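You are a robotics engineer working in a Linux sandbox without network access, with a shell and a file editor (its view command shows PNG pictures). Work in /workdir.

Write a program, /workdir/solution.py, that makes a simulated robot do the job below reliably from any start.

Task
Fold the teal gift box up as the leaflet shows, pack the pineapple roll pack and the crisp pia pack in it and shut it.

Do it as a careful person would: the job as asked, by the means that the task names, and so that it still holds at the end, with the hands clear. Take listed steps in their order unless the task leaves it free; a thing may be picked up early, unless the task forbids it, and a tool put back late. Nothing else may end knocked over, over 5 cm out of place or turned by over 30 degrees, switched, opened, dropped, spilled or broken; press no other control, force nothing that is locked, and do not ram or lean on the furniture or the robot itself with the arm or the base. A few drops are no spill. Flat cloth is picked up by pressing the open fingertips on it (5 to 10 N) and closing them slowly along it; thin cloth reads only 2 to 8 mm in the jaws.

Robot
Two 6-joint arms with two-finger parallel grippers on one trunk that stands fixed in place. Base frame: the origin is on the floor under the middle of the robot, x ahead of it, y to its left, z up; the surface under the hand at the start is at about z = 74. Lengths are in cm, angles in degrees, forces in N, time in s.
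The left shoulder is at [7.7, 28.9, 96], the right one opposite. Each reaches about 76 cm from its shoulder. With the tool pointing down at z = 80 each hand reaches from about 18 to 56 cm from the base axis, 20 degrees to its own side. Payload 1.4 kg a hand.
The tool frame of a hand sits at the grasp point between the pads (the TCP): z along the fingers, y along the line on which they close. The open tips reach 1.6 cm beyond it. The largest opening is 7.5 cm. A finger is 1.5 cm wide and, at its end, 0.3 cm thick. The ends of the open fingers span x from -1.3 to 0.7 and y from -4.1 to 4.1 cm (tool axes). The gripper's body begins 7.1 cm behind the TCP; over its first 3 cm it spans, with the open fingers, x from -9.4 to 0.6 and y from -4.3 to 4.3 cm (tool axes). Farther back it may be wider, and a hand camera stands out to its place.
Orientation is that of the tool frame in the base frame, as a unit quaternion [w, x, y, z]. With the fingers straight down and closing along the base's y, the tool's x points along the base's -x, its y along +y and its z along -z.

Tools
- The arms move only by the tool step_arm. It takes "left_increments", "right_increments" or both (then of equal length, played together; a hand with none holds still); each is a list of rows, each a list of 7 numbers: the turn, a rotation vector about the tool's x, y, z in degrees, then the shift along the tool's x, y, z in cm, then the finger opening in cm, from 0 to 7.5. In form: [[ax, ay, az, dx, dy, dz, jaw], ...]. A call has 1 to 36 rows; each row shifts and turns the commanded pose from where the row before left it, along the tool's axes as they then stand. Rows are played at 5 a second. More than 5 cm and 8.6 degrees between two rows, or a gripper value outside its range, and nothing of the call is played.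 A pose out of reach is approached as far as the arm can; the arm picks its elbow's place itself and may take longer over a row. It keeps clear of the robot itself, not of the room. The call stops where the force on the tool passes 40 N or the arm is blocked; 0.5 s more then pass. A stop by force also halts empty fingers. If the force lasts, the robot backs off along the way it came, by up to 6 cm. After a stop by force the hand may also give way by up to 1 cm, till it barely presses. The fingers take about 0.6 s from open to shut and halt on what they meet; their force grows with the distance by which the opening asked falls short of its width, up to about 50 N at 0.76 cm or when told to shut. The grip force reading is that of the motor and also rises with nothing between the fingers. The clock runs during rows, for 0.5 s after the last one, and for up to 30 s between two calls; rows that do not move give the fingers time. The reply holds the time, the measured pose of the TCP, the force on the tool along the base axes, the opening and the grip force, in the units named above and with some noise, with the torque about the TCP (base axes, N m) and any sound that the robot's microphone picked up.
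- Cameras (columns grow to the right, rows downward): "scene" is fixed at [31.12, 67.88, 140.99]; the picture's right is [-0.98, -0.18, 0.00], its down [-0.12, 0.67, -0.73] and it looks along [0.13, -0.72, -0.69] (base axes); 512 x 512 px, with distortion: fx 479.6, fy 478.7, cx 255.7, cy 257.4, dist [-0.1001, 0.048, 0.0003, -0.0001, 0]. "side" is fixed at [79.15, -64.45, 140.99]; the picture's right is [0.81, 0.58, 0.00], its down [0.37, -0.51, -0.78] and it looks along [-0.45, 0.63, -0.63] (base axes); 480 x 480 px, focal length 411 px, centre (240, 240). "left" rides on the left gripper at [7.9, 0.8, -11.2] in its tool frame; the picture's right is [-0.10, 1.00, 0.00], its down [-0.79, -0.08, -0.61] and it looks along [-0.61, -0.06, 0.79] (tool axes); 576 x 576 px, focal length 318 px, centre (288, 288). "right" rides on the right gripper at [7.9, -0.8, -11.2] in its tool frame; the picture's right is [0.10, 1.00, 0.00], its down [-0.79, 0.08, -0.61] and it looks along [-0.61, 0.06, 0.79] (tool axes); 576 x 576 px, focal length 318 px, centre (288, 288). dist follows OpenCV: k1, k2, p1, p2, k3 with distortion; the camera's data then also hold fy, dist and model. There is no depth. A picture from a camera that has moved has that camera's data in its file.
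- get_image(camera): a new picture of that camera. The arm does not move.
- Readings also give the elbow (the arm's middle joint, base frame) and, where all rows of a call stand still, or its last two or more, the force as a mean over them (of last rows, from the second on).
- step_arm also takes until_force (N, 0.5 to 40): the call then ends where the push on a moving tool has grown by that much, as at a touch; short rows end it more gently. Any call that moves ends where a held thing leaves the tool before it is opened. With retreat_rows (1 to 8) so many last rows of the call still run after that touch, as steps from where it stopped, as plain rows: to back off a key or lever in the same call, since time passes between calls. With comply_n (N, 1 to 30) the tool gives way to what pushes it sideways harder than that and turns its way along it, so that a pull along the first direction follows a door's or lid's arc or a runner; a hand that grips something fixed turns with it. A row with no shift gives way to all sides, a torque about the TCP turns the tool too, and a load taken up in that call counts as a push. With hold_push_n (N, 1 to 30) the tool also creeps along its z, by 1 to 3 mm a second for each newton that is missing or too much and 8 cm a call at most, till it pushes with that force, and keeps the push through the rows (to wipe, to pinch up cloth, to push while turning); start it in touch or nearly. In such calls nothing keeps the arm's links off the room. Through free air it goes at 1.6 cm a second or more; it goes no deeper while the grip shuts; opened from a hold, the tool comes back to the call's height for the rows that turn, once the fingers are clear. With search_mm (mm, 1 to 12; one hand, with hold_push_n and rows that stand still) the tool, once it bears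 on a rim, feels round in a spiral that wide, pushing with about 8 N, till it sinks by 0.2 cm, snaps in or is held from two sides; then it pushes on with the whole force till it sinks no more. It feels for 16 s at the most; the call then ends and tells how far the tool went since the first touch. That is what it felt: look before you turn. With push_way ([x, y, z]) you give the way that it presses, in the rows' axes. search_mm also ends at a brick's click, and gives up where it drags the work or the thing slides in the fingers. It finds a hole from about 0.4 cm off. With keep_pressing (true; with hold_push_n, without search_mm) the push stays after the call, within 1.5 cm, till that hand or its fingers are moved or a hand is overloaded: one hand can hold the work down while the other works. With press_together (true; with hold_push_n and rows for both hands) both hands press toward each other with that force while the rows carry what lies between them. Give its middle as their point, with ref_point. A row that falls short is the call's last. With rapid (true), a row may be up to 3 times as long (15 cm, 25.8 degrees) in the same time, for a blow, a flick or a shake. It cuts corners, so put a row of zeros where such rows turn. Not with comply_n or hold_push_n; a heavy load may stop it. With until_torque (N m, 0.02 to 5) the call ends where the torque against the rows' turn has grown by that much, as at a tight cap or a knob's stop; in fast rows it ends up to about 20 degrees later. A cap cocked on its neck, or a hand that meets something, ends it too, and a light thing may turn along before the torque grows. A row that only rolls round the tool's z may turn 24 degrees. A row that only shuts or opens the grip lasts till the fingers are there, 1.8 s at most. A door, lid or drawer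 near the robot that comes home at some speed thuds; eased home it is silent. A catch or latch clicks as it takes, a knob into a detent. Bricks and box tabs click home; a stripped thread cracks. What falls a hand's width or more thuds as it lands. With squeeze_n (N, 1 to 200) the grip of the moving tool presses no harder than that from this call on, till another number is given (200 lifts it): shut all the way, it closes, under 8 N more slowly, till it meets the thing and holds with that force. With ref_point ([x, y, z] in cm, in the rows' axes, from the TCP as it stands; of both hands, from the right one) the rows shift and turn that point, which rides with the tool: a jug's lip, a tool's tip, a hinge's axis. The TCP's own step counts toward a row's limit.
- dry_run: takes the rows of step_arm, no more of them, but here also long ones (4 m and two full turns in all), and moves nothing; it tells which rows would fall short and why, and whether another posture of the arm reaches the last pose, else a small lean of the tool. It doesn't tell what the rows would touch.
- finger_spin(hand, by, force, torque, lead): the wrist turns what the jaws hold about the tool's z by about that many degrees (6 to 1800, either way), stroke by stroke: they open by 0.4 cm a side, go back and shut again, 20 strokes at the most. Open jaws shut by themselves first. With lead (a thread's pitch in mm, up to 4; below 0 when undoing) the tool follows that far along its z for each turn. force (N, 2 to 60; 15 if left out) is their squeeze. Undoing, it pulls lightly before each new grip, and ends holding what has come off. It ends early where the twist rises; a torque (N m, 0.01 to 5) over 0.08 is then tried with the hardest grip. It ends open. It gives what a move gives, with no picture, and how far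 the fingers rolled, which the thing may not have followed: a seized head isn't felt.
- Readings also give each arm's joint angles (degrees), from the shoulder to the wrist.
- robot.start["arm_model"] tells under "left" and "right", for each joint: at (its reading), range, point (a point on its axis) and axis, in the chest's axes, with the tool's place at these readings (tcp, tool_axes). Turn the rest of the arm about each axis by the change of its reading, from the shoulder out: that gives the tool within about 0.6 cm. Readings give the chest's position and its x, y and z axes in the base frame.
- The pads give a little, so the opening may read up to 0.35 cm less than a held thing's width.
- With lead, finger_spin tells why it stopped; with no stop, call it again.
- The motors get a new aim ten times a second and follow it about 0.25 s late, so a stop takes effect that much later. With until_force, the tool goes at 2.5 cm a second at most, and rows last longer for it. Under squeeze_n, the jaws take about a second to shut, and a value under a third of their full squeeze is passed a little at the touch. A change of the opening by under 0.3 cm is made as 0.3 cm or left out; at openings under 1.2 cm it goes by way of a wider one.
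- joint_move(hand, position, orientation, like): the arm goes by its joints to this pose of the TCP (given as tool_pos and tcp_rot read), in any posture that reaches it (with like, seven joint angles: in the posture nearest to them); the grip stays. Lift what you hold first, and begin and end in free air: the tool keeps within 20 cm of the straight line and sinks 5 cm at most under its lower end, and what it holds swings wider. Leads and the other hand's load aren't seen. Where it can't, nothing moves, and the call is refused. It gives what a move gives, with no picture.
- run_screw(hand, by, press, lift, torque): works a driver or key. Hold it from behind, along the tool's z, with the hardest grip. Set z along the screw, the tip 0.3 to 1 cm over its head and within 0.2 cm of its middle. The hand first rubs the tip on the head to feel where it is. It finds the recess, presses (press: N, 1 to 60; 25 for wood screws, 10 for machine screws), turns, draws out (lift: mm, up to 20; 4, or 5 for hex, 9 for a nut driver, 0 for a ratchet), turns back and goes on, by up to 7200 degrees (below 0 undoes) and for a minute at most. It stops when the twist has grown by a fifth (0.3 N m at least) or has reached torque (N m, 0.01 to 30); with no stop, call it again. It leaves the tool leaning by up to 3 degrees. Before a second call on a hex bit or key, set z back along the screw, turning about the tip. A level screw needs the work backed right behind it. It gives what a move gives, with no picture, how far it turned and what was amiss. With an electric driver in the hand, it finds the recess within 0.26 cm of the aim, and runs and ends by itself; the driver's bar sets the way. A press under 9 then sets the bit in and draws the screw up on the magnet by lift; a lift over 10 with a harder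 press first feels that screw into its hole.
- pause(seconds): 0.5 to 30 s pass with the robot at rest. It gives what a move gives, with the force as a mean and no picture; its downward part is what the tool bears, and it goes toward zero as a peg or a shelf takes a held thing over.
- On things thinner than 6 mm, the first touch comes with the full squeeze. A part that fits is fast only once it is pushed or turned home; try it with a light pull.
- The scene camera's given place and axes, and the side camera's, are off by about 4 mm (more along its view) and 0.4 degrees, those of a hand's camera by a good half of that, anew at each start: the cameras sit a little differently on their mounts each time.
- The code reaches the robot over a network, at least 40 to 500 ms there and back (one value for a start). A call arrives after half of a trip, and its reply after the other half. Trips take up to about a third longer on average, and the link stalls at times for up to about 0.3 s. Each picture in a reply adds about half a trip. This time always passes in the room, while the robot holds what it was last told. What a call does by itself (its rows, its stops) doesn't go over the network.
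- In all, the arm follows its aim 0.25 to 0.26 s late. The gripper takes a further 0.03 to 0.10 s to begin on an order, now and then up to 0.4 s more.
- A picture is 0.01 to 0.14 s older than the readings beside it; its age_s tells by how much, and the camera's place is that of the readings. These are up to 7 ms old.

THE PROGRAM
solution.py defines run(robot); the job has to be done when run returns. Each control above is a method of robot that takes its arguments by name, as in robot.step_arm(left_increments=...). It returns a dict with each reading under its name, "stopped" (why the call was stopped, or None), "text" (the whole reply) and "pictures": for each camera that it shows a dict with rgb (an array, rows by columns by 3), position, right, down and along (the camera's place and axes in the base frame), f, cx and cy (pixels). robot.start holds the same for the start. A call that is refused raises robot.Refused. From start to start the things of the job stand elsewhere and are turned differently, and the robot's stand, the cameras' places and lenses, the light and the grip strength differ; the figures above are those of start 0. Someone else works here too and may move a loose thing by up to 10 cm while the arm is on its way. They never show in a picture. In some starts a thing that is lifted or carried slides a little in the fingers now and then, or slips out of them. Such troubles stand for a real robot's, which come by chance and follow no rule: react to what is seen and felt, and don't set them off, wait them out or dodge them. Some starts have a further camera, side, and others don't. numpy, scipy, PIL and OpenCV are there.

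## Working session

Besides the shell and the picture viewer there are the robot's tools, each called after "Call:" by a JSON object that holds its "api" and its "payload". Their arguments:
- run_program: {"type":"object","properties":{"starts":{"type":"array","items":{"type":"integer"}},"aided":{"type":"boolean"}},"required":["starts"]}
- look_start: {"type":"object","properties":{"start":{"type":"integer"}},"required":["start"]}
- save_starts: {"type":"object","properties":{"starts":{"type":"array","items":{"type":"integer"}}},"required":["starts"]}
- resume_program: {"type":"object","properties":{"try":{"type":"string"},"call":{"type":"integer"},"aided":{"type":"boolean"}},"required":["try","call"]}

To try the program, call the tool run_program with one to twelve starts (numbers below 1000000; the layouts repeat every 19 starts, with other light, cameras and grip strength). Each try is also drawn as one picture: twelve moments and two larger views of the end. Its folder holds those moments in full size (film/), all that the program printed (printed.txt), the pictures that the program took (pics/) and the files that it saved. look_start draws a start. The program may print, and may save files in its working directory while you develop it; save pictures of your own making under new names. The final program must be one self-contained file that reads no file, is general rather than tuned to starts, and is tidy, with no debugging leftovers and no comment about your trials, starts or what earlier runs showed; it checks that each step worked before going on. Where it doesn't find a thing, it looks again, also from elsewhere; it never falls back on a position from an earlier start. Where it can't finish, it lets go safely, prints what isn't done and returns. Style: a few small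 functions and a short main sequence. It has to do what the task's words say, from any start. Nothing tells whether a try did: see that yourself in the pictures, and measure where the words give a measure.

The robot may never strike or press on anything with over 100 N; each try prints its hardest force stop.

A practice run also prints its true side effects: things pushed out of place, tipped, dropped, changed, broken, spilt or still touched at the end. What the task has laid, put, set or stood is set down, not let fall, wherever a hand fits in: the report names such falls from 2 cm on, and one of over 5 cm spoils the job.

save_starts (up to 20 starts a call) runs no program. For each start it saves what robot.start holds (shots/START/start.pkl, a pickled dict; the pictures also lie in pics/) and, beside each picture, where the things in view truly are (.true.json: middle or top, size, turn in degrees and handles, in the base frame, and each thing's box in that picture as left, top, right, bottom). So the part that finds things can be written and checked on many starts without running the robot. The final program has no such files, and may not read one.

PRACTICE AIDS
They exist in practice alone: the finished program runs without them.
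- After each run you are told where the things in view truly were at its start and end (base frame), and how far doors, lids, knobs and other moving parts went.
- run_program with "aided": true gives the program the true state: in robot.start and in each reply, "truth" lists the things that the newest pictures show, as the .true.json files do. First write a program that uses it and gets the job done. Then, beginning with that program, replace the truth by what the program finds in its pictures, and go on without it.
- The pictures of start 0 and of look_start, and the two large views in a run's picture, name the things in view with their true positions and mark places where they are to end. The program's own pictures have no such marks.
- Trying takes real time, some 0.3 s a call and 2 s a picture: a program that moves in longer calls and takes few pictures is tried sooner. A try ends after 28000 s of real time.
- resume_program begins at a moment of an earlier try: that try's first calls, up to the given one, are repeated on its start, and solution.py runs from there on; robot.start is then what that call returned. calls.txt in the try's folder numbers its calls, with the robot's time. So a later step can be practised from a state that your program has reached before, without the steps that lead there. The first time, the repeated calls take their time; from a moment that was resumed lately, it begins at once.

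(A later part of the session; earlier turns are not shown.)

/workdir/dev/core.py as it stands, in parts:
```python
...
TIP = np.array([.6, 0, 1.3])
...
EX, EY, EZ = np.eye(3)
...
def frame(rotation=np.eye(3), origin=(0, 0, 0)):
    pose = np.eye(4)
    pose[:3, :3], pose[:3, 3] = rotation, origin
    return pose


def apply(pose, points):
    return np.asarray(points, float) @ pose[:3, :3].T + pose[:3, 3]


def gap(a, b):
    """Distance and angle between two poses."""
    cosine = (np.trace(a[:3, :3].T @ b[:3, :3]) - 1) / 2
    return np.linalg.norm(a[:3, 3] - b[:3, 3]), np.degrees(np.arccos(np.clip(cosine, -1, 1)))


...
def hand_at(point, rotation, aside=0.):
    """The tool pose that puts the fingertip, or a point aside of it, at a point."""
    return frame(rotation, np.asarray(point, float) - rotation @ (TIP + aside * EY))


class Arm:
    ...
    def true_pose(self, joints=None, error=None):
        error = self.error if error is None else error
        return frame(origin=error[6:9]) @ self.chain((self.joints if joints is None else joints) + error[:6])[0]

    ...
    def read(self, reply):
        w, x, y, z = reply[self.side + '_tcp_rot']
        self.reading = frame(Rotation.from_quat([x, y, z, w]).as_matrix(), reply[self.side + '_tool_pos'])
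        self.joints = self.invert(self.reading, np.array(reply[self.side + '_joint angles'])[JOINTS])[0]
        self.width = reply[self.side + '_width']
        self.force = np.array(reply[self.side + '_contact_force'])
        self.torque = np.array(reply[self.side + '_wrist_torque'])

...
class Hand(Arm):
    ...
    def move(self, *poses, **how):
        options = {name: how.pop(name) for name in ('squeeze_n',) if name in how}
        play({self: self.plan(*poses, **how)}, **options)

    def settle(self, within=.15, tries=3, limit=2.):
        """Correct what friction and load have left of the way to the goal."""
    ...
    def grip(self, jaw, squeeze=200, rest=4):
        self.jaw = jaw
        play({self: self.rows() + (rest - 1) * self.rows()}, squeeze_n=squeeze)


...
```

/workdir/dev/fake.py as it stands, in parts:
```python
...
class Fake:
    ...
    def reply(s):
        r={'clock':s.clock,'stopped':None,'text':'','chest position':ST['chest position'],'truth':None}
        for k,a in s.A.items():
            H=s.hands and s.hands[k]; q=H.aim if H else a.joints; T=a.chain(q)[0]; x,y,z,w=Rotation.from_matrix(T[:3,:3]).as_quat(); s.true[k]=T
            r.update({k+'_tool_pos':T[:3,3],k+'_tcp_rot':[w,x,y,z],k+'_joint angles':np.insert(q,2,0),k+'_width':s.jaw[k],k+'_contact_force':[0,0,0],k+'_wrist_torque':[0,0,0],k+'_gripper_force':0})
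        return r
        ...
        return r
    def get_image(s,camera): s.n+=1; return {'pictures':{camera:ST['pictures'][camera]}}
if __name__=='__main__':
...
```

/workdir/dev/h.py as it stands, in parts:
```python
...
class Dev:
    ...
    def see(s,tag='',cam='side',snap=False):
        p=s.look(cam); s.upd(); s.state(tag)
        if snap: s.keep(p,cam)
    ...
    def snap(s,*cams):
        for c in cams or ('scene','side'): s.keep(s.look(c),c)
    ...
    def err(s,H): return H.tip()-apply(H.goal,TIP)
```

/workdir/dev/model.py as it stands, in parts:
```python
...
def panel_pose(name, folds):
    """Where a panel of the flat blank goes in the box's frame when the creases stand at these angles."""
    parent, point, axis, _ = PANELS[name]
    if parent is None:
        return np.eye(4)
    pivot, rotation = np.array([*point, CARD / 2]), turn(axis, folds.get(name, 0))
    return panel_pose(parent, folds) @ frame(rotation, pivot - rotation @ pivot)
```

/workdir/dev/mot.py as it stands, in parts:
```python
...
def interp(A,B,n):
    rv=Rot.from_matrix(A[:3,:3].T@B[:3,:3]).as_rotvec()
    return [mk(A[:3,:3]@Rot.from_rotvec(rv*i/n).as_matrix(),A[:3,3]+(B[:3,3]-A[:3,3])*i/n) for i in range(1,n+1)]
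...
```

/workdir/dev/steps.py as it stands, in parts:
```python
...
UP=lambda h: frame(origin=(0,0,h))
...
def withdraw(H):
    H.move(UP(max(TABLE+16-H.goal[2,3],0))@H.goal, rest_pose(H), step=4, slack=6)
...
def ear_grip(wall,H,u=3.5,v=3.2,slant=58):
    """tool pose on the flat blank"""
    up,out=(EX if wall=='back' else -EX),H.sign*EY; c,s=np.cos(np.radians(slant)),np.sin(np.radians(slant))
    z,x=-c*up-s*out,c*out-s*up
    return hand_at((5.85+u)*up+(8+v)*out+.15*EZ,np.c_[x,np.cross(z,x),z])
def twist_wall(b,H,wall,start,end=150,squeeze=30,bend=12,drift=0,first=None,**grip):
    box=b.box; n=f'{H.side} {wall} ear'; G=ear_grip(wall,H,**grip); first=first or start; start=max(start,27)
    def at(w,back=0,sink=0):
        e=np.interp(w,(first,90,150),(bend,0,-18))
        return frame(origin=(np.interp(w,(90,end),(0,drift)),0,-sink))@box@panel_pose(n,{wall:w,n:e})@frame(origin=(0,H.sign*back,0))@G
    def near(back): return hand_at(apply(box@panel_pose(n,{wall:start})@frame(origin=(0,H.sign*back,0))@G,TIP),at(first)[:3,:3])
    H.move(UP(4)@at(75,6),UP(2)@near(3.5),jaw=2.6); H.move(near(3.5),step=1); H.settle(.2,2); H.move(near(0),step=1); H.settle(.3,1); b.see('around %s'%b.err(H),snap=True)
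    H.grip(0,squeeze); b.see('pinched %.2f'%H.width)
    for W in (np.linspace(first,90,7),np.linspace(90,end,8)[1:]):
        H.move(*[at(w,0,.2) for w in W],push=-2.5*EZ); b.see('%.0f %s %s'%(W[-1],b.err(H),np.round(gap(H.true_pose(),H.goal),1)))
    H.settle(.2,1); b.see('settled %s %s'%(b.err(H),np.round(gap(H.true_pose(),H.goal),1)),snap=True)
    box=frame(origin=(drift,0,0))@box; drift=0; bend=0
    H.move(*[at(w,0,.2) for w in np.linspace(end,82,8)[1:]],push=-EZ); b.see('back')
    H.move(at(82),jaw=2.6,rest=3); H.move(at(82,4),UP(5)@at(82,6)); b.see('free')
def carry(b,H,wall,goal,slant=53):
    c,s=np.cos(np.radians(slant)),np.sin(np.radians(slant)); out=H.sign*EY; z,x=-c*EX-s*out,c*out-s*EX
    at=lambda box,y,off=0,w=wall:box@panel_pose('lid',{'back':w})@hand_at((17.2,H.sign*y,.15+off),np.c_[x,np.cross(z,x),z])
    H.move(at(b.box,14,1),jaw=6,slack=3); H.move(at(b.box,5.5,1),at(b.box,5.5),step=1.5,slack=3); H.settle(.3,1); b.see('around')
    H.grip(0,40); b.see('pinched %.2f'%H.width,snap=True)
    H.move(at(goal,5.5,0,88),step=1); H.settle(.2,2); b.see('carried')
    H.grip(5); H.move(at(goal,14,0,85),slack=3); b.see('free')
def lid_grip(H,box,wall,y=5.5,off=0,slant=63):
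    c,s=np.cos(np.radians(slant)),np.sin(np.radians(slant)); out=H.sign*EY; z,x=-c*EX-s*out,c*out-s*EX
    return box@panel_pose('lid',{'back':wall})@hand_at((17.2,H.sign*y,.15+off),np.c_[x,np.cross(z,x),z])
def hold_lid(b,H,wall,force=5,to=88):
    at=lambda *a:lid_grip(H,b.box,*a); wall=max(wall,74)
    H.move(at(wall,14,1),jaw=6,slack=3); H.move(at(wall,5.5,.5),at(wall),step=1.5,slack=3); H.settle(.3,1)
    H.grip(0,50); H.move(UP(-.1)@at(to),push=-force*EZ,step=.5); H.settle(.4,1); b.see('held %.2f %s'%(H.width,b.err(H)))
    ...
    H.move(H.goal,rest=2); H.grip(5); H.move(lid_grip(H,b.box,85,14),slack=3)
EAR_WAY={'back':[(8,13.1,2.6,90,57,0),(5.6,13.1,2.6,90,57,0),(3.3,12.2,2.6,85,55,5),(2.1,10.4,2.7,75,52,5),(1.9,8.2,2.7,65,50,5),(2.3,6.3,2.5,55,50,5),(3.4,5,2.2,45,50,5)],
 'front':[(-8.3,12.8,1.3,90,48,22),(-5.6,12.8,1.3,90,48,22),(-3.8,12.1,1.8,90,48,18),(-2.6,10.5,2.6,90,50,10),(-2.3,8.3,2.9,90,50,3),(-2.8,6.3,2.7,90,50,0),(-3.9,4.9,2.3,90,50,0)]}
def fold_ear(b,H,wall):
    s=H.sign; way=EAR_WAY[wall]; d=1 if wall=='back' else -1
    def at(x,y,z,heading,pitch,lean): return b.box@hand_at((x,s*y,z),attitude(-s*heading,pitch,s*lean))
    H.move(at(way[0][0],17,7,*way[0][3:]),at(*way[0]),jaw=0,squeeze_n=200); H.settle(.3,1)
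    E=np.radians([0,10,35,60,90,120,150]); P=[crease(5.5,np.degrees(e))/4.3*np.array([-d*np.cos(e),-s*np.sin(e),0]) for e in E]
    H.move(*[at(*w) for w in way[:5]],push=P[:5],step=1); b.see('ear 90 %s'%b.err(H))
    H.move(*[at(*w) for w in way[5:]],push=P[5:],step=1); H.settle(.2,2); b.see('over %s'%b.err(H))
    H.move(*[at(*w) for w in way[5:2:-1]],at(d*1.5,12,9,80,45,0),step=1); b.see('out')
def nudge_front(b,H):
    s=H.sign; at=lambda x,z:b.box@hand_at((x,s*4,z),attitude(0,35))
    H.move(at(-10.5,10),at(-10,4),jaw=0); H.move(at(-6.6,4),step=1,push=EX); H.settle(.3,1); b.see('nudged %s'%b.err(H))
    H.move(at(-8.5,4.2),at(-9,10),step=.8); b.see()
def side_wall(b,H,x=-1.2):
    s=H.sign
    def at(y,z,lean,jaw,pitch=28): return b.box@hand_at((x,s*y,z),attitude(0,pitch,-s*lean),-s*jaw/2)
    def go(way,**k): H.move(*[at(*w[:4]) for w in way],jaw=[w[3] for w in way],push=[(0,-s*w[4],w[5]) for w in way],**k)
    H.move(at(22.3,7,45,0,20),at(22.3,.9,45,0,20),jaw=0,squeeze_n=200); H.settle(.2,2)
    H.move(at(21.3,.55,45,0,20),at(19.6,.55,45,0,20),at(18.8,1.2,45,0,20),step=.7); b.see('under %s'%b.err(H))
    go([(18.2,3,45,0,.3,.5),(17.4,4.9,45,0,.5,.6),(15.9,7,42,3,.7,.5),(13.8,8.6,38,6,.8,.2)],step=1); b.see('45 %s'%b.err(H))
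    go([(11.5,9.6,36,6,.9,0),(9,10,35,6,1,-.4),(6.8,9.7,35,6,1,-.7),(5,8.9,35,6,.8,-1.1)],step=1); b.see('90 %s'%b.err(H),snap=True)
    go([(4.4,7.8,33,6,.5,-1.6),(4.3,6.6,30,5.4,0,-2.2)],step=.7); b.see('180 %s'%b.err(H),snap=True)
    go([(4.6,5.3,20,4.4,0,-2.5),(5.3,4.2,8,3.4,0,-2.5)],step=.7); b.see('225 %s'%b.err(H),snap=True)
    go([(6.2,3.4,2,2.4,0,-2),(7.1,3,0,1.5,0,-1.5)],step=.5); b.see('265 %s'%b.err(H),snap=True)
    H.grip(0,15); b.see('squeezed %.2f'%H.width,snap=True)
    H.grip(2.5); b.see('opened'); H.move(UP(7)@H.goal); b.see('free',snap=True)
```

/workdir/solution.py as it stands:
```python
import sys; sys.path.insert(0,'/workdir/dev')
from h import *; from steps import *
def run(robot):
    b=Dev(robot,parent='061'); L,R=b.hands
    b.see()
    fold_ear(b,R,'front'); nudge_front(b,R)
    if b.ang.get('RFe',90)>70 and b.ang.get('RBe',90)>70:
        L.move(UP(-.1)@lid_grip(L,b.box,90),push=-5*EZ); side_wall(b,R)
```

Call:
{"api": "resume_program", "payload": {"try": "061_start0", "call": 150, "aided": true}}

```text
start 0: the program crashed; ended at 269 s after 11 calls; force stops 0; side effects: gift mailer lid is still touched; gift mailer left dust is still touched; picture: runs/062_start0/film.png
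truly, at the start (base frame, cm): teal gift box middle [40.6, -2.6, 74.1], turned -77.0 degrees; pineapple roll pack middle [43.1, 26.3, 74.9], turned -55.0 degrees; teal gift box inside top [41.0, -2.5, 74.3], turned -77.0 degrees; crisp pia pack middle [38.5, -33.0, 74.9], turned 35.0 degrees; teal gift box right front ear middle [34.4, -14.9, 74.1], turned to -0.0 degrees (shut 90.0, open 0.0); teal gift box left front ear middle [29.7, 5.8, 74.1], turned to -0.0 degrees (shut 90.0, open 0.0); teal gift box left wall top middle [37.3, 11.8, 74.1], turned to 0.0 degrees (shut 90.0, open 0.0); teal gift box right outer wall middle [43.1, -13.7, 74.1], turned to -0.0 degrees (shut 90.0, open 0.0); teal gift box left outer wall middle [38.1, 8.5, 74.1], turned to -0.0 degrees (shut 90.0, open 0.0); teal gift box left inner wall middle [36.6, 15.0, 74.1], turned to 0.0 degrees (shut 90.0, open 0.0); teal gift box right wall top middle [43.9, -17.0, 74.1], turned to 0.0 degrees (shut 90.0, open 0.0); teal gift box right inner wall middle [44.6, -20.3, 74.1], turned to 0.0 degrees (shut 90.0, open 0.0); teal gift box front wall middle [31.9, -4.6, 74.1], turned to 0.0 degrees (shut 90.0, open 0.0); teal gift box right back ear middle [51.6, -11.0, 74.1], turned to 0.0 degrees (shut 90.0, open 0.0); teal gift box left back ear middle [46.9, 9.7, 74.1], turned to 0.0 degrees (shut 90.0, open 0.0); teal gift box back wall middle [49.4, -0.6, 74.1], turned to -0.0 degrees (shut 90.0, open 0.0)
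truly, at the end (base frame, cm): teal gift box middle [42.6, 0.9, 74.2], turned -89.0 degrees; pineapple roll pack middle [44.4, 27.0, 74.9], turned -43.0 degrees; teal gift box inside top [43.0, 0.9, 74.3], turned -89.0 degrees; crisp pia pack middle [38.5, -33.0, 74.9], turned 35.0 degrees; teal gift box left lid wing middle [50.6, 10.4, 85.9], turned to 4.3 degrees (shut 90.0, open 0.0); teal gift box lid middle [50.8, 1.0, 85.8], turned to 4.7 degrees (shut 90.0, open 0.0); teal gift box front wall middle [35.5, 0.8, 76.9], turned to 67.3 degrees (shut 90.0, open 0.0); teal gift box right front ear middle [38.1, -7.6, 77.8], turned to 81.3 degrees (shut 90.0, open 0.0); teal gift box tuck flap middle [52.1, 1.0, 94.1], turned to 1.3 degrees (shut 90.0, open 0.0); teal gift box left back ear middle [49.1, 11.6, 77.0], turned to -1.7 degrees (shut 90.0, open 0.0); teal gift box back wall middle [49.2, 1.0, 77.1], turned to 76.2 degrees (shut 90.0, open 0.0); teal gift box right outer wall middle [42.7, -10.5, 74.2], turned to 0.4 degrees (shut 90.0, open 0.0); teal gift box left outer wall middle [42.4, 12.3, 74.2], turned to 0.5 degrees (shut 90.0, open 0.0); teal gift box right back ear middle [46.7, -7.2, 77.6], turned to 85.9 degrees (shut 90.0, open 0.0); teal gift box right lid wing middle [50.9, -8.5, 85.9], turned to 1.4 degrees (shut 90.0, open 0.0); teal gift box left front ear middle [35.3, 11.4, 76.8], turned to -2.4 degrees (shut 90.0, open 0.0)
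truly, parts that move: teal gift box right front ear turns from 90 (shut) to 0 (open) degrees: -0 at the start, -2.7 to 151.4 on the way, 81.3 at the end; teal gift box left front ear turns from 90 (shut) to 0 (open) degrees: -0 at the start, -2.4 to -0 on the way, -2.4 at the end; teal gift box left wall top turns from 90 (shut) to 0 (open) degrees: 0 at the start, 0 to 1.2 on the way, 1.2 at the end; teal gift box right outer wall turns from 90 (shut) to 0 (open) degrees: -0 at the start, -0 to 0.4 on the way, 0.4 at the end; teal gift box left outer wall turns from 90 (shut) to 0 (open) degrees: -0 at the start, -0 to 0.5 on the way, 0.5 at the end; teal gift box left inner wall turns from 90 (shut) to 0 (open) degrees: 0 at the start, 0 to 16.3 on the way, 16.3 at the end; teal gift box right wall top turns from 90 (shut) to 0 (open) degrees: 0 at the start, 0 to 0.6 on the way, 0.6 at the end; teal gift box right inner wall turns from 90 (shut) to 0 (open) degrees: 0 at the start, 0 to 15.7 on the way, 15.7 at the end
resume 252.5 252.5
#151  ([42.6, 0.9, 74.2], 1.0, 0) B=76 RFe=-3 LBe=-2 RBe=86 RI=16 lid=4 LW=4
#154 ear 90 [0.22 0.17 0.45] ([42.6, 0.9, 74.1], 1.0, 0) F=76 B=76 RFe=101 LBe=-2 RBe=86 RI=16 lid=5 LW=4
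#158 over [-0.01  0.05 -0.07] ([42.6, 0.9, 74.1], 1.0, 0) F=67 B=76 RFe=146 LBe=-2 RBe=86 RI=16 lid=5 LW=4
#160 out ([42.6, 0.9, 74.1], 1.0, 0) F=67 B=76 RFe=81 LBe=-2 RBe=86 RI=16 lid=5 LW=4
Traceback (most recent call last):
  File "solution.py", line 6, in run
    fold_ear(b,R,'front'); nudge_front(b,R)
                           ~~~~~~~~~~~^^^^^
  File "/workdir/dev/steps.py", line 132, in nudge_front
    H.move(at(-10.5,10),at(-10,4),jaw=0); H.move(at(-6.6,4),step=1,push=EX); H.settle(.3,1); b.see('nudged %s'%b.err(H))
    ~~~~~~^^^^^^^^^^^^^^^^^^^^^^^^^^^^^^
  File "/workdir/dev/core.py", line 169, in move
    play({self: self.plan(*poses, **how)}, **options)
    ~~~~^^^^^^^^^^^^^^^^^^^^^^^^^^^^^^^^^^^^^^^^^^^^^
  File "/workdir/dev/core.py", line 203, in play
    raise Trouble(reply['stopped'] or next(line for line in reply['text'].split('\n') if 'short' in line))
core.Trouble: right hand out of reach, approached as far as the arm can: row 14 (row 14: the arm would meet the robot's body; short by 0.5 cm and 0.0 degrees)
```

```bash
cd /workdir
sed -i "s/at=lambda x,z:b.box@hand_at((x,s\*4,z),attitude(0,35))/at=lambda x,z:b.box@hand_at((x,s*5,z),attitude(-s*90,35,s*12))/" dev/steps.py
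sed -i "s/fold_ear(b,R,'front'); //; s/parent='061'/parent='062'/" solution.py; dev/py dev/fake.py 062 159
```

```text
ok 185
```

Call:
{"api": "resume_program", "payload": {"try": "062_start0", "call": 159, "aided": true}}

```text
start 0: the program ran to its end; ended at 298 s after 27 calls; force stops 0; side effects: gift mailer lid is still touched; gift mailer left dust is still touched; picture: runs/063_start0/film.png
truly, at the start (base frame, cm): teal gift box middle [40.6, -2.6, 74.1], turned -77.0 degrees; pineapple roll pack middle [43.1, 26.3, 74.9], turned -55.0 degrees; teal gift box inside top [41.0, -2.5, 74.3], turned -77.0 degrees; crisp pia pack middle [38.5, -33.0, 74.9], turned 35.0 degrees; teal gift box right front ear middle [34.4, -14.9, 74.1], turned to -0.0 degrees (shut 90.0, open 0.0); teal gift box left front ear middle [29.7, 5.8, 74.1], turned to -0.0 degrees (shut 90.0, open 0.0); teal gift box left wall top middle [37.3, 11.8, 74.1], turned to 0.0 degrees (shut 90.0, open 0.0); teal gift box right outer wall middle [43.1, -13.7, 74.1], turned to -0.0 degrees (shut 90.0, open 0.0); teal gift box left outer wall middle [38.1, 8.5, 74.1], turned to -0.0 degrees (shut 90.0, open 0.0); teal gift box left inner wall middle [36.6, 15.0, 74.1], turned to 0.0 degrees (shut 90.0, open 0.0); teal gift box right wall top middle [43.9, -17.0, 74.1], turned to 0.0 degrees (shut 90.0, open 0.0); teal gift box right inner wall middle [44.6, -20.3, 74.1], turned to 0.0 degrees (shut 90.0, open 0.0); teal gift box front wall middle [31.9, -4.6, 74.1], turned to 0.0 degrees (shut 90.0, open 0.0); teal gift box right back ear middle [51.6, -11.0, 74.1], turned to 0.0 degrees (shut 90.0, open 0.0); teal gift box left back ear middle [46.9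, 9.7, 74.1], turned to 0.0 degrees (shut 90.0, open 0.0); teal gift box back wall middle [49.4, -0.6, 74.1], turned to -0.0 degrees (shut 90.0, open 0.0)
truly, at the end (base frame, cm): teal gift box middle [41.7, 0.9, 74.2], turned -89.0 degrees; pineapple roll pack middle [44.4, 27.0, 74.9], turned -43.0 degrees; teal gift box inside top [42.1, 0.9, 74.3], turned -89.0 degrees; crisp pia pack middle [38.5, -33.0, 74.9], turned 35.0 degrees; teal gift box left lid wing middle [48.1, 10.4, 86.0], turned to 4.3 degrees (shut 90.0, open 0.0); teal gift box right inner wall middle [41.9, -9.3, 81.5], turned to 61.0 degrees (shut 90.0, open 0.0); teal gift box lid middle [48.4, 1.0, 86.0], turned to 6.7 degrees (shut 90.0, open 0.0); teal gift box right lid wing middle [48.5, -8.5, 86.1], turned to 1.3 degrees (shut 90.0, open 0.0); teal gift box right wall top middle [41.9, -11.4, 79.2], turned to 26.4 degrees (shut 90.0, open 0.0); teal gift box right front ear middle [37.9, -7.6, 77.6], turned to 81.3 degrees (shut 90.0, open 0.0); teal gift box right back ear middle [45.5, -7.3, 77.4], turned to 85.9 degrees (shut 90.0, open 0.0); teal gift box right outer wall middle [41.9, -9.4, 76.5], turned to 50.4 degrees (shut 90.0, open 0.0); teal gift box tuck flap middle [48.4, 1.0, 94.4], turned to 1.2 degrees (shut 90.0, open 0.0); teal gift box left back ear middle [47.9, 11.5, 77.0], turned to -1.7 degrees (shut 90.0, open 0.0); teal gift box back wall middle [48.0, 0.9, 77.2], turned to 83.1 degrees (shut 90.0, open 0.0); teal gift box front wall middle [35.2, 0.8, 77.1], turned to 78.3 degrees (shut 90.0, open 0.0)
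truly, parts that move: teal gift box right front ear turns from 90 (shut) to 0 (open) degrees: -0 at the start, -2.7 to 151.4 on the way, 81.3 at the end; teal gift box left front ear turns from 90 (shut) to 0 (open) degrees: -0 at the start, -0 to -0 on the way, -0 at the end; teal gift box left wall top turns from 90 (shut) to 0 (open) degrees: 0 at the start, 0 to 1.2 on the way, 1.2 at the end; teal gift box right outer wall turns from 90 (shut) to 0 (open) degrees: -0 at the start, -0 to 90.4 on the way, 50.4 at the end; teal gift box left outer wall turns from 90 (shut) to 0 (open) degrees: -0 at the start, -0 to 0.5 on the way, 0.5 at the end; teal gift box left inner wall turns from 90 (shut) to 0 (open) degrees: 0 at the start, 0 to 0 on the way, 0 at the end; teal gift box right wall top turns from 90 (shut) to 0 (open) degrees: 0 at the start, 0 to 52.8 on the way, 26.4 at the end; teal gift box right inner wall turns from 90 (shut) to 0 (open) degrees: 0 at the start, 0 to 110.5 on the way, 61 at the end
resume 265.8 265.8
#160  ([42.6, 0.9, 74.1], 1.0, 0) F=67 B=76 RFe=81 LBe=-2 RBe=86 RI=16 lid=5 LW=4
#164 nudged [0.03 0.1  0.02] ([42.6, 0.9, 74.2], 1.0, 0) F=90 B=76 RFe=81 LBe=-2 RBe=86 RI=16 lid=5 LW=4
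#166  ([42.6, 0.9, 74.1], 1.0, 0) F=78 B=76 RFe=81 LBe=-2 RBe=86 lid=5 LW=4
#170 under [-0.01 -0.58 -0.37] ([42.5, 0.9, 74.1], 1.0, 0) B=89 RFe=81 LBe=-2 RBe=86 RT=4 RI=25 LW=4
#172 45 [-0.09  0.03 -0.04] ([42.5, 0.9, 74.2], 0.0, 0) B=89 RFe=81 LBe=-2 RBe=86 RO=48 RT=7 RI=27 LW=5
#174 90 [-0.11 -0.19  0.  ] ([42.5, 0.9, 74.1], 0.0, 0) F=77 B=89 RFe=91 LBe=-2 RBe=90 RO=90 RT=15 RI=41 LW=4
#176 180 [-0.07 -0.05  0.05] ([42.5, 0.9, 74.1], 0.0, 0) F=77 B=89 RFe=93 LBe=-2 RBe=90 RO=90 RT=43 RI=47 LW=4
#178 225 [-0.03  0.17  0.41] ([42.5, 1.0, 74.1], 0.0, 0) F=77 B=89 RFe=94 LBe=-2 RBe=90 RO=90 RT=53 RI=76 lid=2 LW=5
#180 265 [-0.01  0.25  1.15] ([42.5, 1.0, 74.1], 0.0, 0) F=78 B=89 RFe=90 LBe=-2 RBe=90 RO=90 RT=45 RI=110 lid=2 LW=5
#182 squeezed 1.84 ([42.5, 1.0, 74.1], 0.0, 0) F=78 B=89 RFe=90 LBe=-2 RBe=90 RO=90 RT=45 RI=110 lid=2 LW=5
#184 opened ([42.5, 1.0, 74.1], 0.0, 0) F=79 B=89 RFe=89 LBe=-2 RBe=90 RO=89 RT=44 RI=107 lid=2 LW=5
#186 free ([41.7, 0.9, 74.2], 1.0, 0) F=78 B=83 RFe=81 LBe=-2 RBe=86 RO=50 RT=26 RI=61 lid=7 LW=4
```

```bash
cd /workdir
cat > solution.py <<'E'
import sys; sys.path.insert(0,'/workdir/dev')
from h import *; from steps import *
def run(robot):
    b=Dev(robot,parent='058'); L,H=b.hands
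    box=frame(origin=(42.8,1,74)); n='right front ear'; G=ear_grip('front',H,3.6,3.8,61)
    def at(w,back=0,sink=.2):
        e=np.interp(w,(90,150,170),(0,-18,-30))
        return frame(origin=(0,0,-sink))@box@panel_pose(n,{'front':w,n:e})@frame(origin=(0,-back,0))@G
    def rep(t): b.see('%s %s %s %s %s'%(t,b.err(H),np.round(gap(H.true_pose(),H.goal),1),H.force,H.torque))
    rep('0')
    for w in (156,161,166):
        H.move(at(w),push=-4*EZ,slack=2); H.settle(.2,1); rep(w)
    b.snap('side'); b.robot.pause(seconds=10) if b.truth else 0; rep('dwell')
    H.move(*[at(w) for w in np.linspace(150,88,8)],push=-EZ)
    H.move(at(88,0,0),jaw=2.6,rest=3); H.move(at(88,4,0),UP(5)@at(88,6,0)); b.see('free')
E
dev/py dev/fake.py 058 127
```

```text
ok 140
```

Call:
{"api": "resume_program", "payload": {"try": "058_start0", "call": 127, "aided": true}}

```text
start 0: the program ran to its end; ended at 242 s after 17 calls; force stops 0; side effects: none; picture: runs/064_start0/film.png
truly, at the start (base frame, cm): teal gift box middle [40.6, -2.6, 74.1], turned -77.0 degrees; pineapple roll pack middle [43.1, 26.3, 74.9], turned -55.0 degrees; teal gift box inside top [41.0, -2.5, 74.3], turned -77.0 degrees; crisp pia pack middle [38.5, -33.0, 74.9], turned 35.0 degrees; teal gift box right front ear middle [34.4, -14.9, 74.1], turned to -0.0 degrees (shut 90.0, open 0.0); teal gift box left front ear middle [29.7, 5.8, 74.1], turned to -0.0 degrees (shut 90.0, open 0.0); teal gift box left wall top middle [37.3, 11.8, 74.1], turned to 0.0 degrees (shut 90.0, open 0.0); teal gift box right outer wall middle [43.1, -13.7, 74.1], turned to -0.0 degrees (shut 90.0, open 0.0); teal gift box left outer wall middle [38.1, 8.5, 74.1], turned to -0.0 degrees (shut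 90.0, open 0.0); teal gift box left inner wall middle [36.6, 15.0, 74.1], turned to 0.0 degrees (shut 90.0, open 0.0); teal gift box right wall top middle [43.9, -17.0, 74.1], turned to 0.0 degrees (shut 90.0, open 0.0); teal gift box right inner wall middle [44.6, -20.3, 74.1], turned to 0.0 degrees (shut 90.0, open 0.0); teal gift box front wall middle [31.9, -4.6, 74.1], turned to 0.0 degrees (shut 90.0, open 0.0); teal gift box right back ear middle [51.6, -11.0, 74.1], turned to 0.0 degrees (shut 90.0, open 0.0); teal gift box left back ear middle [46.9, 9.7, 74.1], turned to 0.0 degrees (shut 90.0, open 0.0); teal gift box back wall middle [49.4, -0.6, 74.1], turned to -0.0 degrees (shut 90.0, open 0.0)
truly, at the end (base frame, cm): teal gift box middle [43.5, 0.4, 74.1], turned -94.0 degrees; pineapple roll pack middle [44.4, 27.0, 74.9], turned -43.0 degrees; teal gift box inside top [43.9, 0.4, 74.3], turned -94.0 degrees; crisp pia pack middle [38.5, -33.0, 74.9], turned 35.0 degrees; teal gift box right inner wall middle [42.3, -17.5, 75.1], turned to 15.7 degrees (shut 90.0, open 0.0); teal gift box right front ear middle [36.7, -9.8, 77.1], turned to -2.9 degrees (shut 90.0, open 0.0); teal gift box right wall top middle [42.5, -14.3, 74.2], turned to 1.2 degrees (shut 90.0, open 0.0); teal gift box right outer wall middle [42.7, -11.0, 74.2], turned to 0.6 degrees (shut 90.0, open 0.0); teal gift box right back ear middle [49.8, -10.6, 76.9], turned to -1.9 degrees (shut 90.0, open 0.0); teal gift box right lid wing middle [52.8, -9.7, 85.4], turned to 1.4 degrees (shut 90.0, open 0.0); teal gift box front wall middle [37.6, 0.8, 77.2], turned to 89.1 degrees (shut 90.0, open 0.0); teal gift box back wall middle [50.5, -0.1, 77.0], turned to 69.6 degrees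 (shut 90.0, open 0.0); teal gift box lid middle [53.5, -0.3, 85.3], turned to 0.4 degrees (shut 90.0, open 0.0); teal gift box tuck flap middle [56.3, -0.5, 93.2], turned to 1.3 degrees (shut 90.0, open 0.0); teal gift box left front ear middle [37.6, 11.4, 77.1], turned to -15.2 degrees (shut 90.0, open 0.0); teal gift box left inner wall middle [44.7, 18.4, 75.0], turned to 15.8 degrees (shut 90.0, open 0.0)
truly, parts that move: teal gift box right front ear turns from 90 (shut) to 0 (open) degrees: -0 at the start, -28.7 to 13.5 on the way, -2.9 at the end; teal gift box left front ear turns from 90 (shut) to 0 (open) degrees: -0 at the start, -30.7 to -0 on the way, -15.2 at the end; teal gift box left wall top turns from 90 (shut) to 0 (open) degrees: 0 at the start, 0 to 9.2 on the way, 0.9 at the end; teal gift box right outer wall turns from 90 (shut) to 0 (open) degrees: -0 at the start, -0.1 to 2.2 on the way, 0.6 at the end; teal gift box left outer wall turns from 90 (shut) to 0 (open) degrees: -0 at the start, -0.1 to 1.7 on the way, 0.2 at the end; teal gift box left inner wall turns from 90 (shut) to 0 (open) degrees: 0 at the start, 0 to 39.4 on the way, 15.8 at the end; teal gift box right wall top turns from 90 (shut) to 0 (open) degrees: 0 at the start, 0 to 4.8 on the way, 1.2 at the end; teal gift box right inner wall turns from 90 (shut) to 0 (open) degrees: 0 at the start, 0 to 42 on the way, 15.7 at the end
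resume 215.8 215.8
#128 0 [0.84 0.16 0.28] [0.9 2.8] [1.6 1.2 5.4] [ 0.14 -0.47  0.03] ([44.4, 1.7, 74.7], 1.0, 4) F=144 B=71 LFe=-14 RFe=-18 RBe=-2 RO=2 RI=16
#131 156 [0.61 0.28 0.46] [0.8 2. ] [ 0.6 -0.1  8.9] [ 0.25 -0.73  0.03] ([44.4, 1.6, 74.8], 1.0, 4) F=146 B=71 LFe=-22 RFe=-22 RBe=-2 RO=2 RI=16
#134 161 [0.21 0.3  0.26] [0.4 1.4] [-0.1 -1.5 12.5] [ 0.36 -0.9  -0.05] ([44.3, 1.6, 74.5], 1.0, 2) F=148 B=71 LFe=-28 RFe=-27 RBe=-2 RO=2 RI=16
#137 166 [0.06 0.11 0.37] [0.4 1.1] [-2.6 -1.9 13.5] [ 0.35 -0.9   0.08] ([44.3, 1.6, 74.5], 1.0, 2) F=149 B=71 LFe=-30 RFe=-29 RBe=-2 RO=2 RI=16
#140 dwell [0.06 0.11 0.37] [0.4 1.1] [-2.6 -1.9 13.5] [ 0.35 -0.9   0.08] ([44.4, 1.7, 74.5], 1.0, 2) F=149 B=71 LFe=-31 RFe=-29 RBe=-2 RO=2 RI=16
#144 free ([43.5, 0.4, 74.1], -4.0, 0) F=89 B=70 LFe=-15 RFe=-3 RBe=-2 LI=16 RI=16
```

```bash
cd /workdir
python3 - <<'E'
s=open('solution.py').read()
s=s.replace("for w in (156,161,166):","for w in ():").replace("seconds=10","seconds=20").replace("np.linspace(150,88,8)","np.linspace(140,88,8)")
open('solution.py','w').write(s)
E
```

```text
(no output)
```

Call:
{"api": "resume_program", "payload": {"try": "058_start0", "call": 127, "aided": true}}

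```text
start 0: the program ran to its end; ended at 244 s after 8 calls; force stops 0; side effects: none; picture: runs/065_start0/film.png
truly, at the start (base frame, cm): teal gift box middle [40.6, -2.6, 74.1], turned -77.0 degrees; pineapple roll pack middle [43.1, 26.3, 74.9], turned -55.0 degrees; teal gift box inside top [41.0, -2.5, 74.3], turned -77.0 degrees; crisp pia pack middle [38.5, -33.0, 74.9], turned 35.0 degrees; teal gift box right front ear middle [34.4, -14.9, 74.1], turned to -0.0 degrees (shut 90.0, open 0.0); teal gift box left front ear middle [29.7, 5.8, 74.1], turned to -0.0 degrees (shut 90.0, open 0.0); teal gift box left wall top middle [37.3, 11.8, 74.1], turned to 0.0 degrees (shut 90.0, open 0.0); teal gift box right outer wall middle [43.1, -13.7, 74.1], turned to -0.0 degrees (shut 90.0, open 0.0); teal gift box left outer wall middle [38.1, 8.5, 74.1], turned to -0.0 degrees (shut 90.0, open 0.0); teal gift box left inner wall middle [36.6, 15.0, 74.1], turned to 0.0 degrees (shut 90.0, open 0.0); teal gift box right wall top middle [43.9, -17.0, 74.1], turned to 0.0 degrees (shut 90.0, open 0.0); teal gift box right inner wall middle [44.6, -20.3, 74.1], turned to 0.0 degrees (shut 90.0, open 0.0); teal gift box front wall middle [31.9, -4.6, 74.1], turned to 0.0 degrees (shut 90.0, open 0.0); teal gift box right back ear middle [51.6, -11.0, 74.1], turned to 0.0 degrees (shut 90.0, open 0.0); teal gift box left back ear middle [46.9, 9.7, 74.1], turned to 0.0 degrees (shut 90.0, open 0.0); teal gift box back wall middle [49.4, -0.6, 74.1], turned to -0.0 degrees (shut 90.0, open 0.0)
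truly, at the end (base frame, cm): teal gift box middle [42.7, 0.9, 74.1], turned -88.0 degrees; pineapple roll pack middle [44.4, 27.0, 74.9], turned -43.0 degrees; teal gift box inside top [43.1, 0.9, 74.3], turned -88.0 degrees; crisp pia pack middle [38.5, -33.0, 74.9], turned 35.0 degrees; teal gift box right front ear middle [36.7, -9.9, 77.0], turned to -5.4 degrees (shut 90.0, open 0.0); teal gift box right inner wall middle [43.2, -17.1, 75.1], turned to 15.7 degrees (shut 90.0, open 0.0); teal gift box right wall top middle [43.1, -13.9, 74.2], turned to 0.6 degrees (shut 90.0, open 0.0); teal gift box right outer wall middle [43.0, -10.5, 74.2], turned to 0.6 degrees (shut 90.0, open 0.0); teal gift box right back ear middle [50.0, -9.5, 76.9], turned to -1.9 degrees (shut 90.0, open 0.0); teal gift box right lid wing middle [52.8, -8.3, 85.4], turned to 1.4 degrees (shut 90.0, open 0.0); teal gift box front wall middle [36.6, 0.7, 77.2], turned to 86.0 degrees (shut 90.0, open 0.0); teal gift box back wall middle [49.6, 1.1, 77.0], turned to 70.5 degrees (shut 90.0, open 0.0); teal gift box lid middle [52.5, 1.2, 85.3], turned to 0.5 degrees (shut 90.0, open 0.0); teal gift box left inner wall middle [42.2, 18.9, 75.1], turned to 16.3 degrees (shut 90.0, open 0.0); teal gift box left front ear middle [36.0, 11.3, 77.0], turned to -6.3 degrees (shut 90.0, open 0.0); teal gift box tuck flap middle [55.2, 1.2, 93.3], turned to 1.3 degrees (shut 90.0, open 0.0)
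truly, parts that move: teal gift box right front ear turns from 90 (shut) to 0 (open) degrees: -0 at the start, -18.7 to -0 on the way, -5.4 at the end; teal gift box left front ear turns from 90 (shut) to 0 (open) degrees: -0 at the start, -17 to -0 on the way, -6.3 at the end; teal gift box left wall top turns from 90 (shut) to 0 (open) degrees: 0 at the start, 0 to 0 on the way, 0 at the end; teal gift box right outer wall turns from 90 (shut) to 0 (open) degrees: -0 at the start, -0 to 2.2 on the way, 0.6 at the end; teal gift box left outer wall turns from 90 (shut) to 0 (open) degrees: -0 at the start, -0 to 0.3 on the way, 0.3 at the end; teal gift box left inner wall turns from 90 (shut) to 0 (open) degrees: 0 at the start, 0 to 16.3 on the way, 16.3 at the end; teal gift box right wall top turns from 90 (shut) to 0 (open) degrees: 0 at the start, 0 to 0.6 on the way, 0.6 at the end; teal gift box right inner wall turns from 90 (shut) to 0 (open) degrees: 0 at the start, 0 to 15.7 on the way, 15.7 at the end
resume 215.8 215.8
#128 0 [0.84 0.16 0.28] [0.9 2.8] [1.6 1.2 5.4] [ 0.14 -0.47  0.03] ([44.4, 1.7, 74.7], 1.0, 4) F=144 B=71 LFe=-14 RFe=-18 RBe=-2 RO=2 RI=16
#131 dwell [0.84 0.16 0.28] [0.9 2.8] [1.6 1.2 5.4] [ 0.14 -0.47  0.03] ([44.4, 1.7, 74.7], 1.0, 3) F=144 B=71 LFe=-17 RFe=-19 RBe=-2 RO=2 RI=16
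#135 free ([42.7, 0.9, 74.1], 2.0, 0) F=86 B=70 LFe=-6 RFe=-5 RBe=-2 LI=16 RI=16
```

```bash
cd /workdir
python3 - <<'E'
s=open('dev/steps.py').read()
a=s.index("def twist_wall"); e=s.index("def carry")
s=s[:a]+'''def twist_wall(b,H,wall,start,end=157,squeeze=30,bend=12,first=None,leave=85,dwell=20,**grip):
    box=b.box; n=f'{H.side} {wall} ear'; G=ear_grip(wall,H,**grip); first=first or start; start=max(start,27)
    def at(w,back=0,sink=0):
        e=np.interp(w,(first,90,157),(bend,0,-22))
        return UP(-sink)@box@panel_pose(n,{wall:w,n:e})@frame(origin=(0,H.sign*back,0))@G
    def near(back): return hand_at(apply(box@panel_pose(n,{wall:start})@frame(origin=(0,H.sign*back,0))@G,TIP),at(first)[:3,:3])
    H.move(UP(4)@at(75,6),UP(2)@near(3.5),jaw=2.6); H.move(near(3.5),step=1); H.settle(.2,2); H.move(near(0),step=1); H.settle(.3,1)
    H.grip(0,squeeze); b.see('pinched %.2f'%H.width)
    H.move(*[at(w,0,.2) for w in np.linspace(first,end,14)],push=-3*EZ,slack=1); H.settle(.2,1)
    b.robot.pause(seconds=dwell); b.see('settled %s %s'%(b.err(H),np.round(gap(H.true_pose(),H.goal),1)))
    bend=0; H.move(*[at(w,0,.2) for w in np.linspace(end,leave,8)[1:]],push=-EZ,slack=1)
    H.move(at(leave),jaw=2.6,rest=3); H.move(at(leave,4),UP(5)@at(leave,6)); b.see('free')
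'''+s[e:]
s=s.replace("[(8,13.1,2.6,90,57,0)","[(8.8,13.1,2.6,90,57,0)").replace("[(-8.3,12.8,1.3,90,48,22)","[(-9,12.8,1.3,90,48,22)")
open('dev/steps.py','w').write(s)
s=open('dev/fake.py').read()
s=s.replace("    def get_image","    def pause(s,seconds): s.n+=1; s.clock+=seconds; return s.reply()\n    def get_image")
open('dev/fake.py','w').write(s)
E
cat > solution.py <<'E'
import sys; sys.path.insert(0,'/workdir/dev')
from h import *; from steps import *
def run(robot):
    b=Dev(robot,parent='058'); L,R=b.hands
    b.see()
    twist_wall(b,R,'front',b.ang.get('F',25),bend=15,first=42,leave=70,u=3.6,v=3.8,slant=61); withdraw(R)
    hold_lid(b,L,b.ang.get('B',72),to=81)
    fold_ear(b,R,'back'); fold_ear(b,R,'front'); nudge_front(b,R)
    if b.ang.get('RFe',90)>70 and b.ang.get('RBe',90)>70:
        L.move(UP(-.1)@lid_grip(L,b.box,90),push=-5*EZ); side_wall(b,R)
E
dev/py dev/fake.py 058 114
```

```text
ok 152[  2.67  68.12  37.59  85.    28.07 -87.35]
  call 129 {'left MISS ': 0.4}
  call 130 {'left MISS ': 0.4}
```

Call:
{"api": "resume_program", "payload": {"try": "058_start0", "call": 114, "aided": true}}

```text
start 0: the program ran to its end; ended at 319 s after 70 calls; force stops 0; side effects: gift mailer lid is still touched; gift mailer left dust is still touched; picture: runs/066_start0/film.png
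truly, at the start (base frame, cm): teal gift box middle [40.6, -2.6, 74.1], turned -77.0 degrees; pineapple roll pack middle [43.1, 26.3, 74.9], turned -55.0 degrees; teal gift box inside top [41.0, -2.5, 74.3], turned -77.0 degrees; crisp pia pack middle [38.5, -33.0, 74.9], turned 35.0 degrees; teal gift box right front ear middle [34.4, -14.9, 74.1], turned to -0.0 degrees (shut 90.0, open 0.0); teal gift box left front ear middle [29.7, 5.8, 74.1], turned to -0.0 degrees (shut 90.0, open 0.0); teal gift box left wall top middle [37.3, 11.8, 74.1], turned to 0.0 degrees (shut 90.0, open 0.0); teal gift box right outer wall middle [43.1, -13.7, 74.1], turned to -0.0 degrees (shut 90.0, open 0.0); teal gift box left outer wall middle [38.1, 8.5, 74.1], turned to -0.0 degrees (shut 90.0, open 0.0); teal gift box left inner wall middle [36.6, 15.0, 74.1], turned to 0.0 degrees (shut 90.0, open 0.0); teal gift box right wall top middle [43.9, -17.0, 74.1], turned to 0.0 degrees (shut 90.0, open 0.0); teal gift box right inner wall middle [44.6, -20.3, 74.1], turned to 0.0 degrees (shut 90.0, open 0.0); teal gift box front wall middle [31.9, -4.6, 74.1], turned to 0.0 degrees (shut 90.0, open 0.0); teal gift box right back ear middle [51.6, -11.0, 74.1], turned to 0.0 degrees (shut 90.0, open 0.0); teal gift box left back ear middle [46.9, 9.7, 74.1], turned to 0.0 degrees (shut 90.0, open 0.0); teal gift box back wall middle [49.4, -0.6, 74.1], turned to -0.0 degrees (shut 90.0, open 0.0)
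truly, at the end (base frame, cm): teal gift box middle [40.9, 1.8, 74.1], turned -82.0 degrees; pineapple roll pack middle [44.4, 27.0, 74.9], turned -43.0 degrees; teal gift box inside top [41.3, 1.9, 74.3], turned -82.0 degrees; crisp pia pack middle [38.5, -33.0, 74.9], turned 35.0 degrees; teal gift box left lid wing middle [45.7, 12.0, 86.1], turned to 4.3 degrees (shut 90.0, open 0.0); teal gift box right inner wall middle [42.2, -7.9, 81.5], turned to 33.2 degrees (shut 90.0, open 0.0); teal gift box lid middle [47.2, 2.7, 86.0], turned to 4.8 degrees (shut 90.0, open 0.0); teal gift box right lid wing middle [48.4, -6.7, 86.1], turned to 1.4 degrees (shut 90.0, open 0.0); teal gift box right wall top middle [42.5, -10.2, 79.2], turned to 54.9 degrees (shut 90.0, open 0.0); teal gift box right front ear middle [38.5, -6.9, 77.3], turned to 83.2 degrees (shut 90.0, open 0.0); teal gift box right back ear middle [45.5, -5.8, 77.3], turned to 85.2 degrees (shut 90.0, open 0.0); teal gift box right outer wall middle [42.3, -8.4, 76.5], turned to 50.1 degrees (shut 90.0, open 0.0); teal gift box tuck flap middle [47.1, 2.7, 94.4], turned to 1.3 degrees (shut 90.0, open 0.0); teal gift box left back ear middle [45.6, 13.2, 77.1], turned to -1.7 degrees (shut 90.0, open 0.0); teal gift box back wall middle [47.0, 2.7, 77.2], turned to 85.4 degrees (shut 90.0, open 0.0); teal gift box front wall middle [34.8, 1.0, 77.2], turned to 85.8 degrees (shut 90.0, open 0.0)
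truly, parts that move: teal gift box right front ear turns from 90 (shut) to 0 (open) degrees: -0 at the start, -22.4 to 155.1 on the way, 83.2 at the end; teal gift box left front ear turns from 90 (shut) to 0 (open) degrees: -0 at the start, -23.7 to -0 on the way, -10.9 at the end; teal gift box left wall top turns from 90 (shut) to 0 (open) degrees: 0 at the start, 0 to 9.2 on the way, 1.2 at the end; teal gift box right outer wall turns from 90 (shut) to 0 (open) degrees: -0 at the start, -0.1 to 90.4 on the way, 50.1 at the end; teal gift box left outer wall turns from 90 (shut) to 0 (open) degrees: -0 at the start, -0.1 to 1.6 on the way, 0.4 at the end; teal gift box left inner wall turns from 90 (shut) to 0 (open) degrees: 0 at the start, 0 to 39.4 on the way, 16.3 at the end; teal gift box right wall top turns from 90 (shut) to 0 (open) degrees: 0 at the start, 0 to 97 on the way, 54.9 at the end; teal gift box right inner wall turns from 90 (shut) to 0 (open) degrees: 0 at the start, 0 to 64 on the way, 33.2 at the end
resume 195.2 195.2
#115  ([42.8, 1.0, 74.2], 0.0, 0) LBe=-2 RBe=-2 LI=15 RI=16 LW=15
#122 pinched 0.24 ([43.2, 1.5, 74.2], 0.0, 0) F=39 B=72 RFe=14 RBe=-2 LO=2 LI=15 RI=16
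#126 settled [0.94 0.43 0.52] [1.1 3.1] ([44.8, 1.9, 74.7], 0.0, 3) F=146 B=71 LFe=-24 RFe=-22 RBe=-2 RO=2 RI=16
#130 free ([41.1, 2.0, 74.1], 8.0, 0) F=72 B=71 LFe=-11 RFe=-8 RBe=-2 LI=16 RI=16
#137 held 0.22 [ 0.31 -0.07 -0.04] ([41.2, 2.0, 74.2], 8.0, 0) F=72 B=78 LFe=-11 LBe=-2 RBe=-2 LI=16 lid=3 LW=4
#140 ear 90 [-0.36  0.2  -0.17] ([41.1, 2.0, 74.2], 7.0, 0) F=72 B=78 RFe=-8 LBe=-2 RBe=105 RI=16 lid=3 LW=5
#144 over [-0.01  0.14 -0.03] ([41.1, 2.0, 74.2], 8.0, 0) F=72 B=78 RFe=-8 LBe=-2 RBe=152 RI=16 lid=3 LW=5
#146 out ([41.1, 2.0, 74.2], 8.0, 0) B=78 RFe=-8 LBe=-2 RBe=85 RI=16 lid=4 LW=4
#150 ear 90 [0.31 0.15 0.32] ([41.1, 2.0, 74.1], 8.0, 0) F=84 B=78 RFe=101 LBe=-2 RBe=85 RI=16 lid=4 LW=4
#154 over [ 0.01 -0.02 -0.15] ([41.1, 2.0, 74.1], 8.0, 0) F=76 B=78 RFe=148 LBe=-2 RBe=85 RI=16 lid=4 LW=4
#156 out ([41.1, 2.0, 74.2], 8.0, 0) F=76 B=78 RFe=83 LBe=-2 RBe=85 RI=16 lid=4 LW=4
#160 nudged [0.16 0.17 0.1 ] ([41.1, 1.9, 74.1], 8.0, 0) F=92 B=78 LFe=-11 RFe=83 LBe=-2 RBe=85 RI=16 lid=4 LW=4
#162  ([41.1, 1.9, 74.2], 8.0, 0) F=88 B=77 RFe=83 LBe=-2 RBe=85 lid=4 LW=4
#168 under [ 0.06 -0.72 -0.45] ([41.1, 1.9, 74.1], 8.0, 0) B=88 RFe=83 LBe=-2 RBe=85 RT=4 RI=23 lid=3 LW=4
#170 45 [-0.1  -0.03 -0.03] ([41.1, 1.9, 74.1], 8.0, 0) B=87 RFe=83 LBe=-2 RBe=85 RO=45 RT=9 RI=31 lid=3 LW=4
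#172 90 [-0.03 -0.35 -0.04] ([41.1, 1.9, 74.1], 8.0, 0) F=85 B=87 RFe=90 LBe=-2 RBe=90 RO=90 RT=15 RI=40 lid=3 LW=4
#174 180 [-0.02 -0.13 -0.03] ([41.1, 1.9, 74.1], 8.0, 0) F=85 B=87 RFe=90 LBe=-2 RBe=90 RO=90 RT=47 RI=45 lid=3 LW=4
#176 225 [0.06 0.18 0.12] ([41.1, 1.9, 74.1], 8.0, 0) F=85 B=87 RFe=90 LBe=-2 RBe=90 RO=90 RT=84 RI=48 lid=3 LW=5
#178 265 [0.04 0.28 0.79] ([41.1, 1.9, 74.1], 8.0, 0) F=86 B=87 RFe=89 LBe=-2 RBe=89 RO=89 RT=97 RI=64 lid=3 LW=5
#180 squeezed 1.67 ([41.1, 1.9, 74.1], 8.0, 0) F=86 B=87 RFe=89 LBe=-2 RBe=89 RO=89 RT=97 RI=64 lid=3 LW=5
#182 opened ([41.1, 1.9, 74.1], 8.0, 0) F=86 B=87 RFe=89 LBe=-2 RBe=89 RO=89 RT=97 RI=57 lid=3 LW=5
#184 free ([40.9, 1.8, 74.1], 8.0, 0) F=86 B=85 RFe=83 LBe=-2 RBe=85 RO=50 RT=55 RI=33 lid=5 LW=4
```

```bash
cd /workdir
python3 - <<'E'
s=open('dev/steps.py').read()
a=s.index("    H.move(at(21.3,.55")
s=s[:a]+'''    H.move(at(21.3,.55,45,0,20),at(19.6,.55,45,0,20),at(19,1.2,45,0,20),step=.7)
    go([(18.6,3,45,0,.3,.5),(17.8,5.2,45,0,.5,.6),(16.2,7.6,42,3,.7,.5),(13.8,9.3,38,6,.8,.2),(11.3,10.3,36,6,.9,0),(8.6,10.6,35,6.5,1,-.4),(6.3,10.3,33,6.5,1,-.7),(4.5,9.5,32,6.5,.8,-1.1)],step=1); b.see('90 %s'%b.err(H))
    go([(3.6,8.2,28,6.5,.5,-1.6),(3.4,6.9,25,6.1,0,-2.2)],step=.7); b.see('180 %s'%b.err(H))
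    go([(3.7,5.8,20,5.4,0,-2),(4.3,4.9,14,4.6,0,-1.5)],step=.5); b.see('210 %s'%b.err(H))
    go([(5.1,4.2,8,3.6,0,-.7),(5.9,3.9,4,2.8,0,0)],step=.5); b.see('240 %s'%b.err(H))
    go([(6.5,3.9,2,2.1,0,0),(7.05,4,0,1.5,0,.5)],step=.5,rest=2); b.see('262 %s'%b.err(H))
    H.move(at(7.9,4.2,0,0),jaw=0,squeeze_n=20,rest=4); b.see('squeezed %.2f'%H.width,snap=True)
    H.move(at(7.9,3.6,0,0),push=-8*EZ,rest=3); b.see('pressed %.2f'%H.width)
    H.move(H.goal,jaw=2.5,rest=3); b.see('opened'); H.move(UP(7)@H.goal); b.see('free',snap=True)
'''
open('dev/steps.py','w').write(s)
E
cat > solution.py <<'E'
import sys; sys.path.insert(0,'/workdir/dev')
from h import *; from steps import *
def run(robot):
    b=Dev(robot,parent='066'); L,R=b.hands
    b.see(); side_wall(b,R)
E
sed -n 161,165p runs/066*/calls.txt; dev/py dev/fake.py 066 163
```

```text
161 294.3 s step_arm
162 294.3 s get_image
163 295.5 s step_arm
164 299.9 s step_arm
165 300.9 s step_arm
ok 184
```

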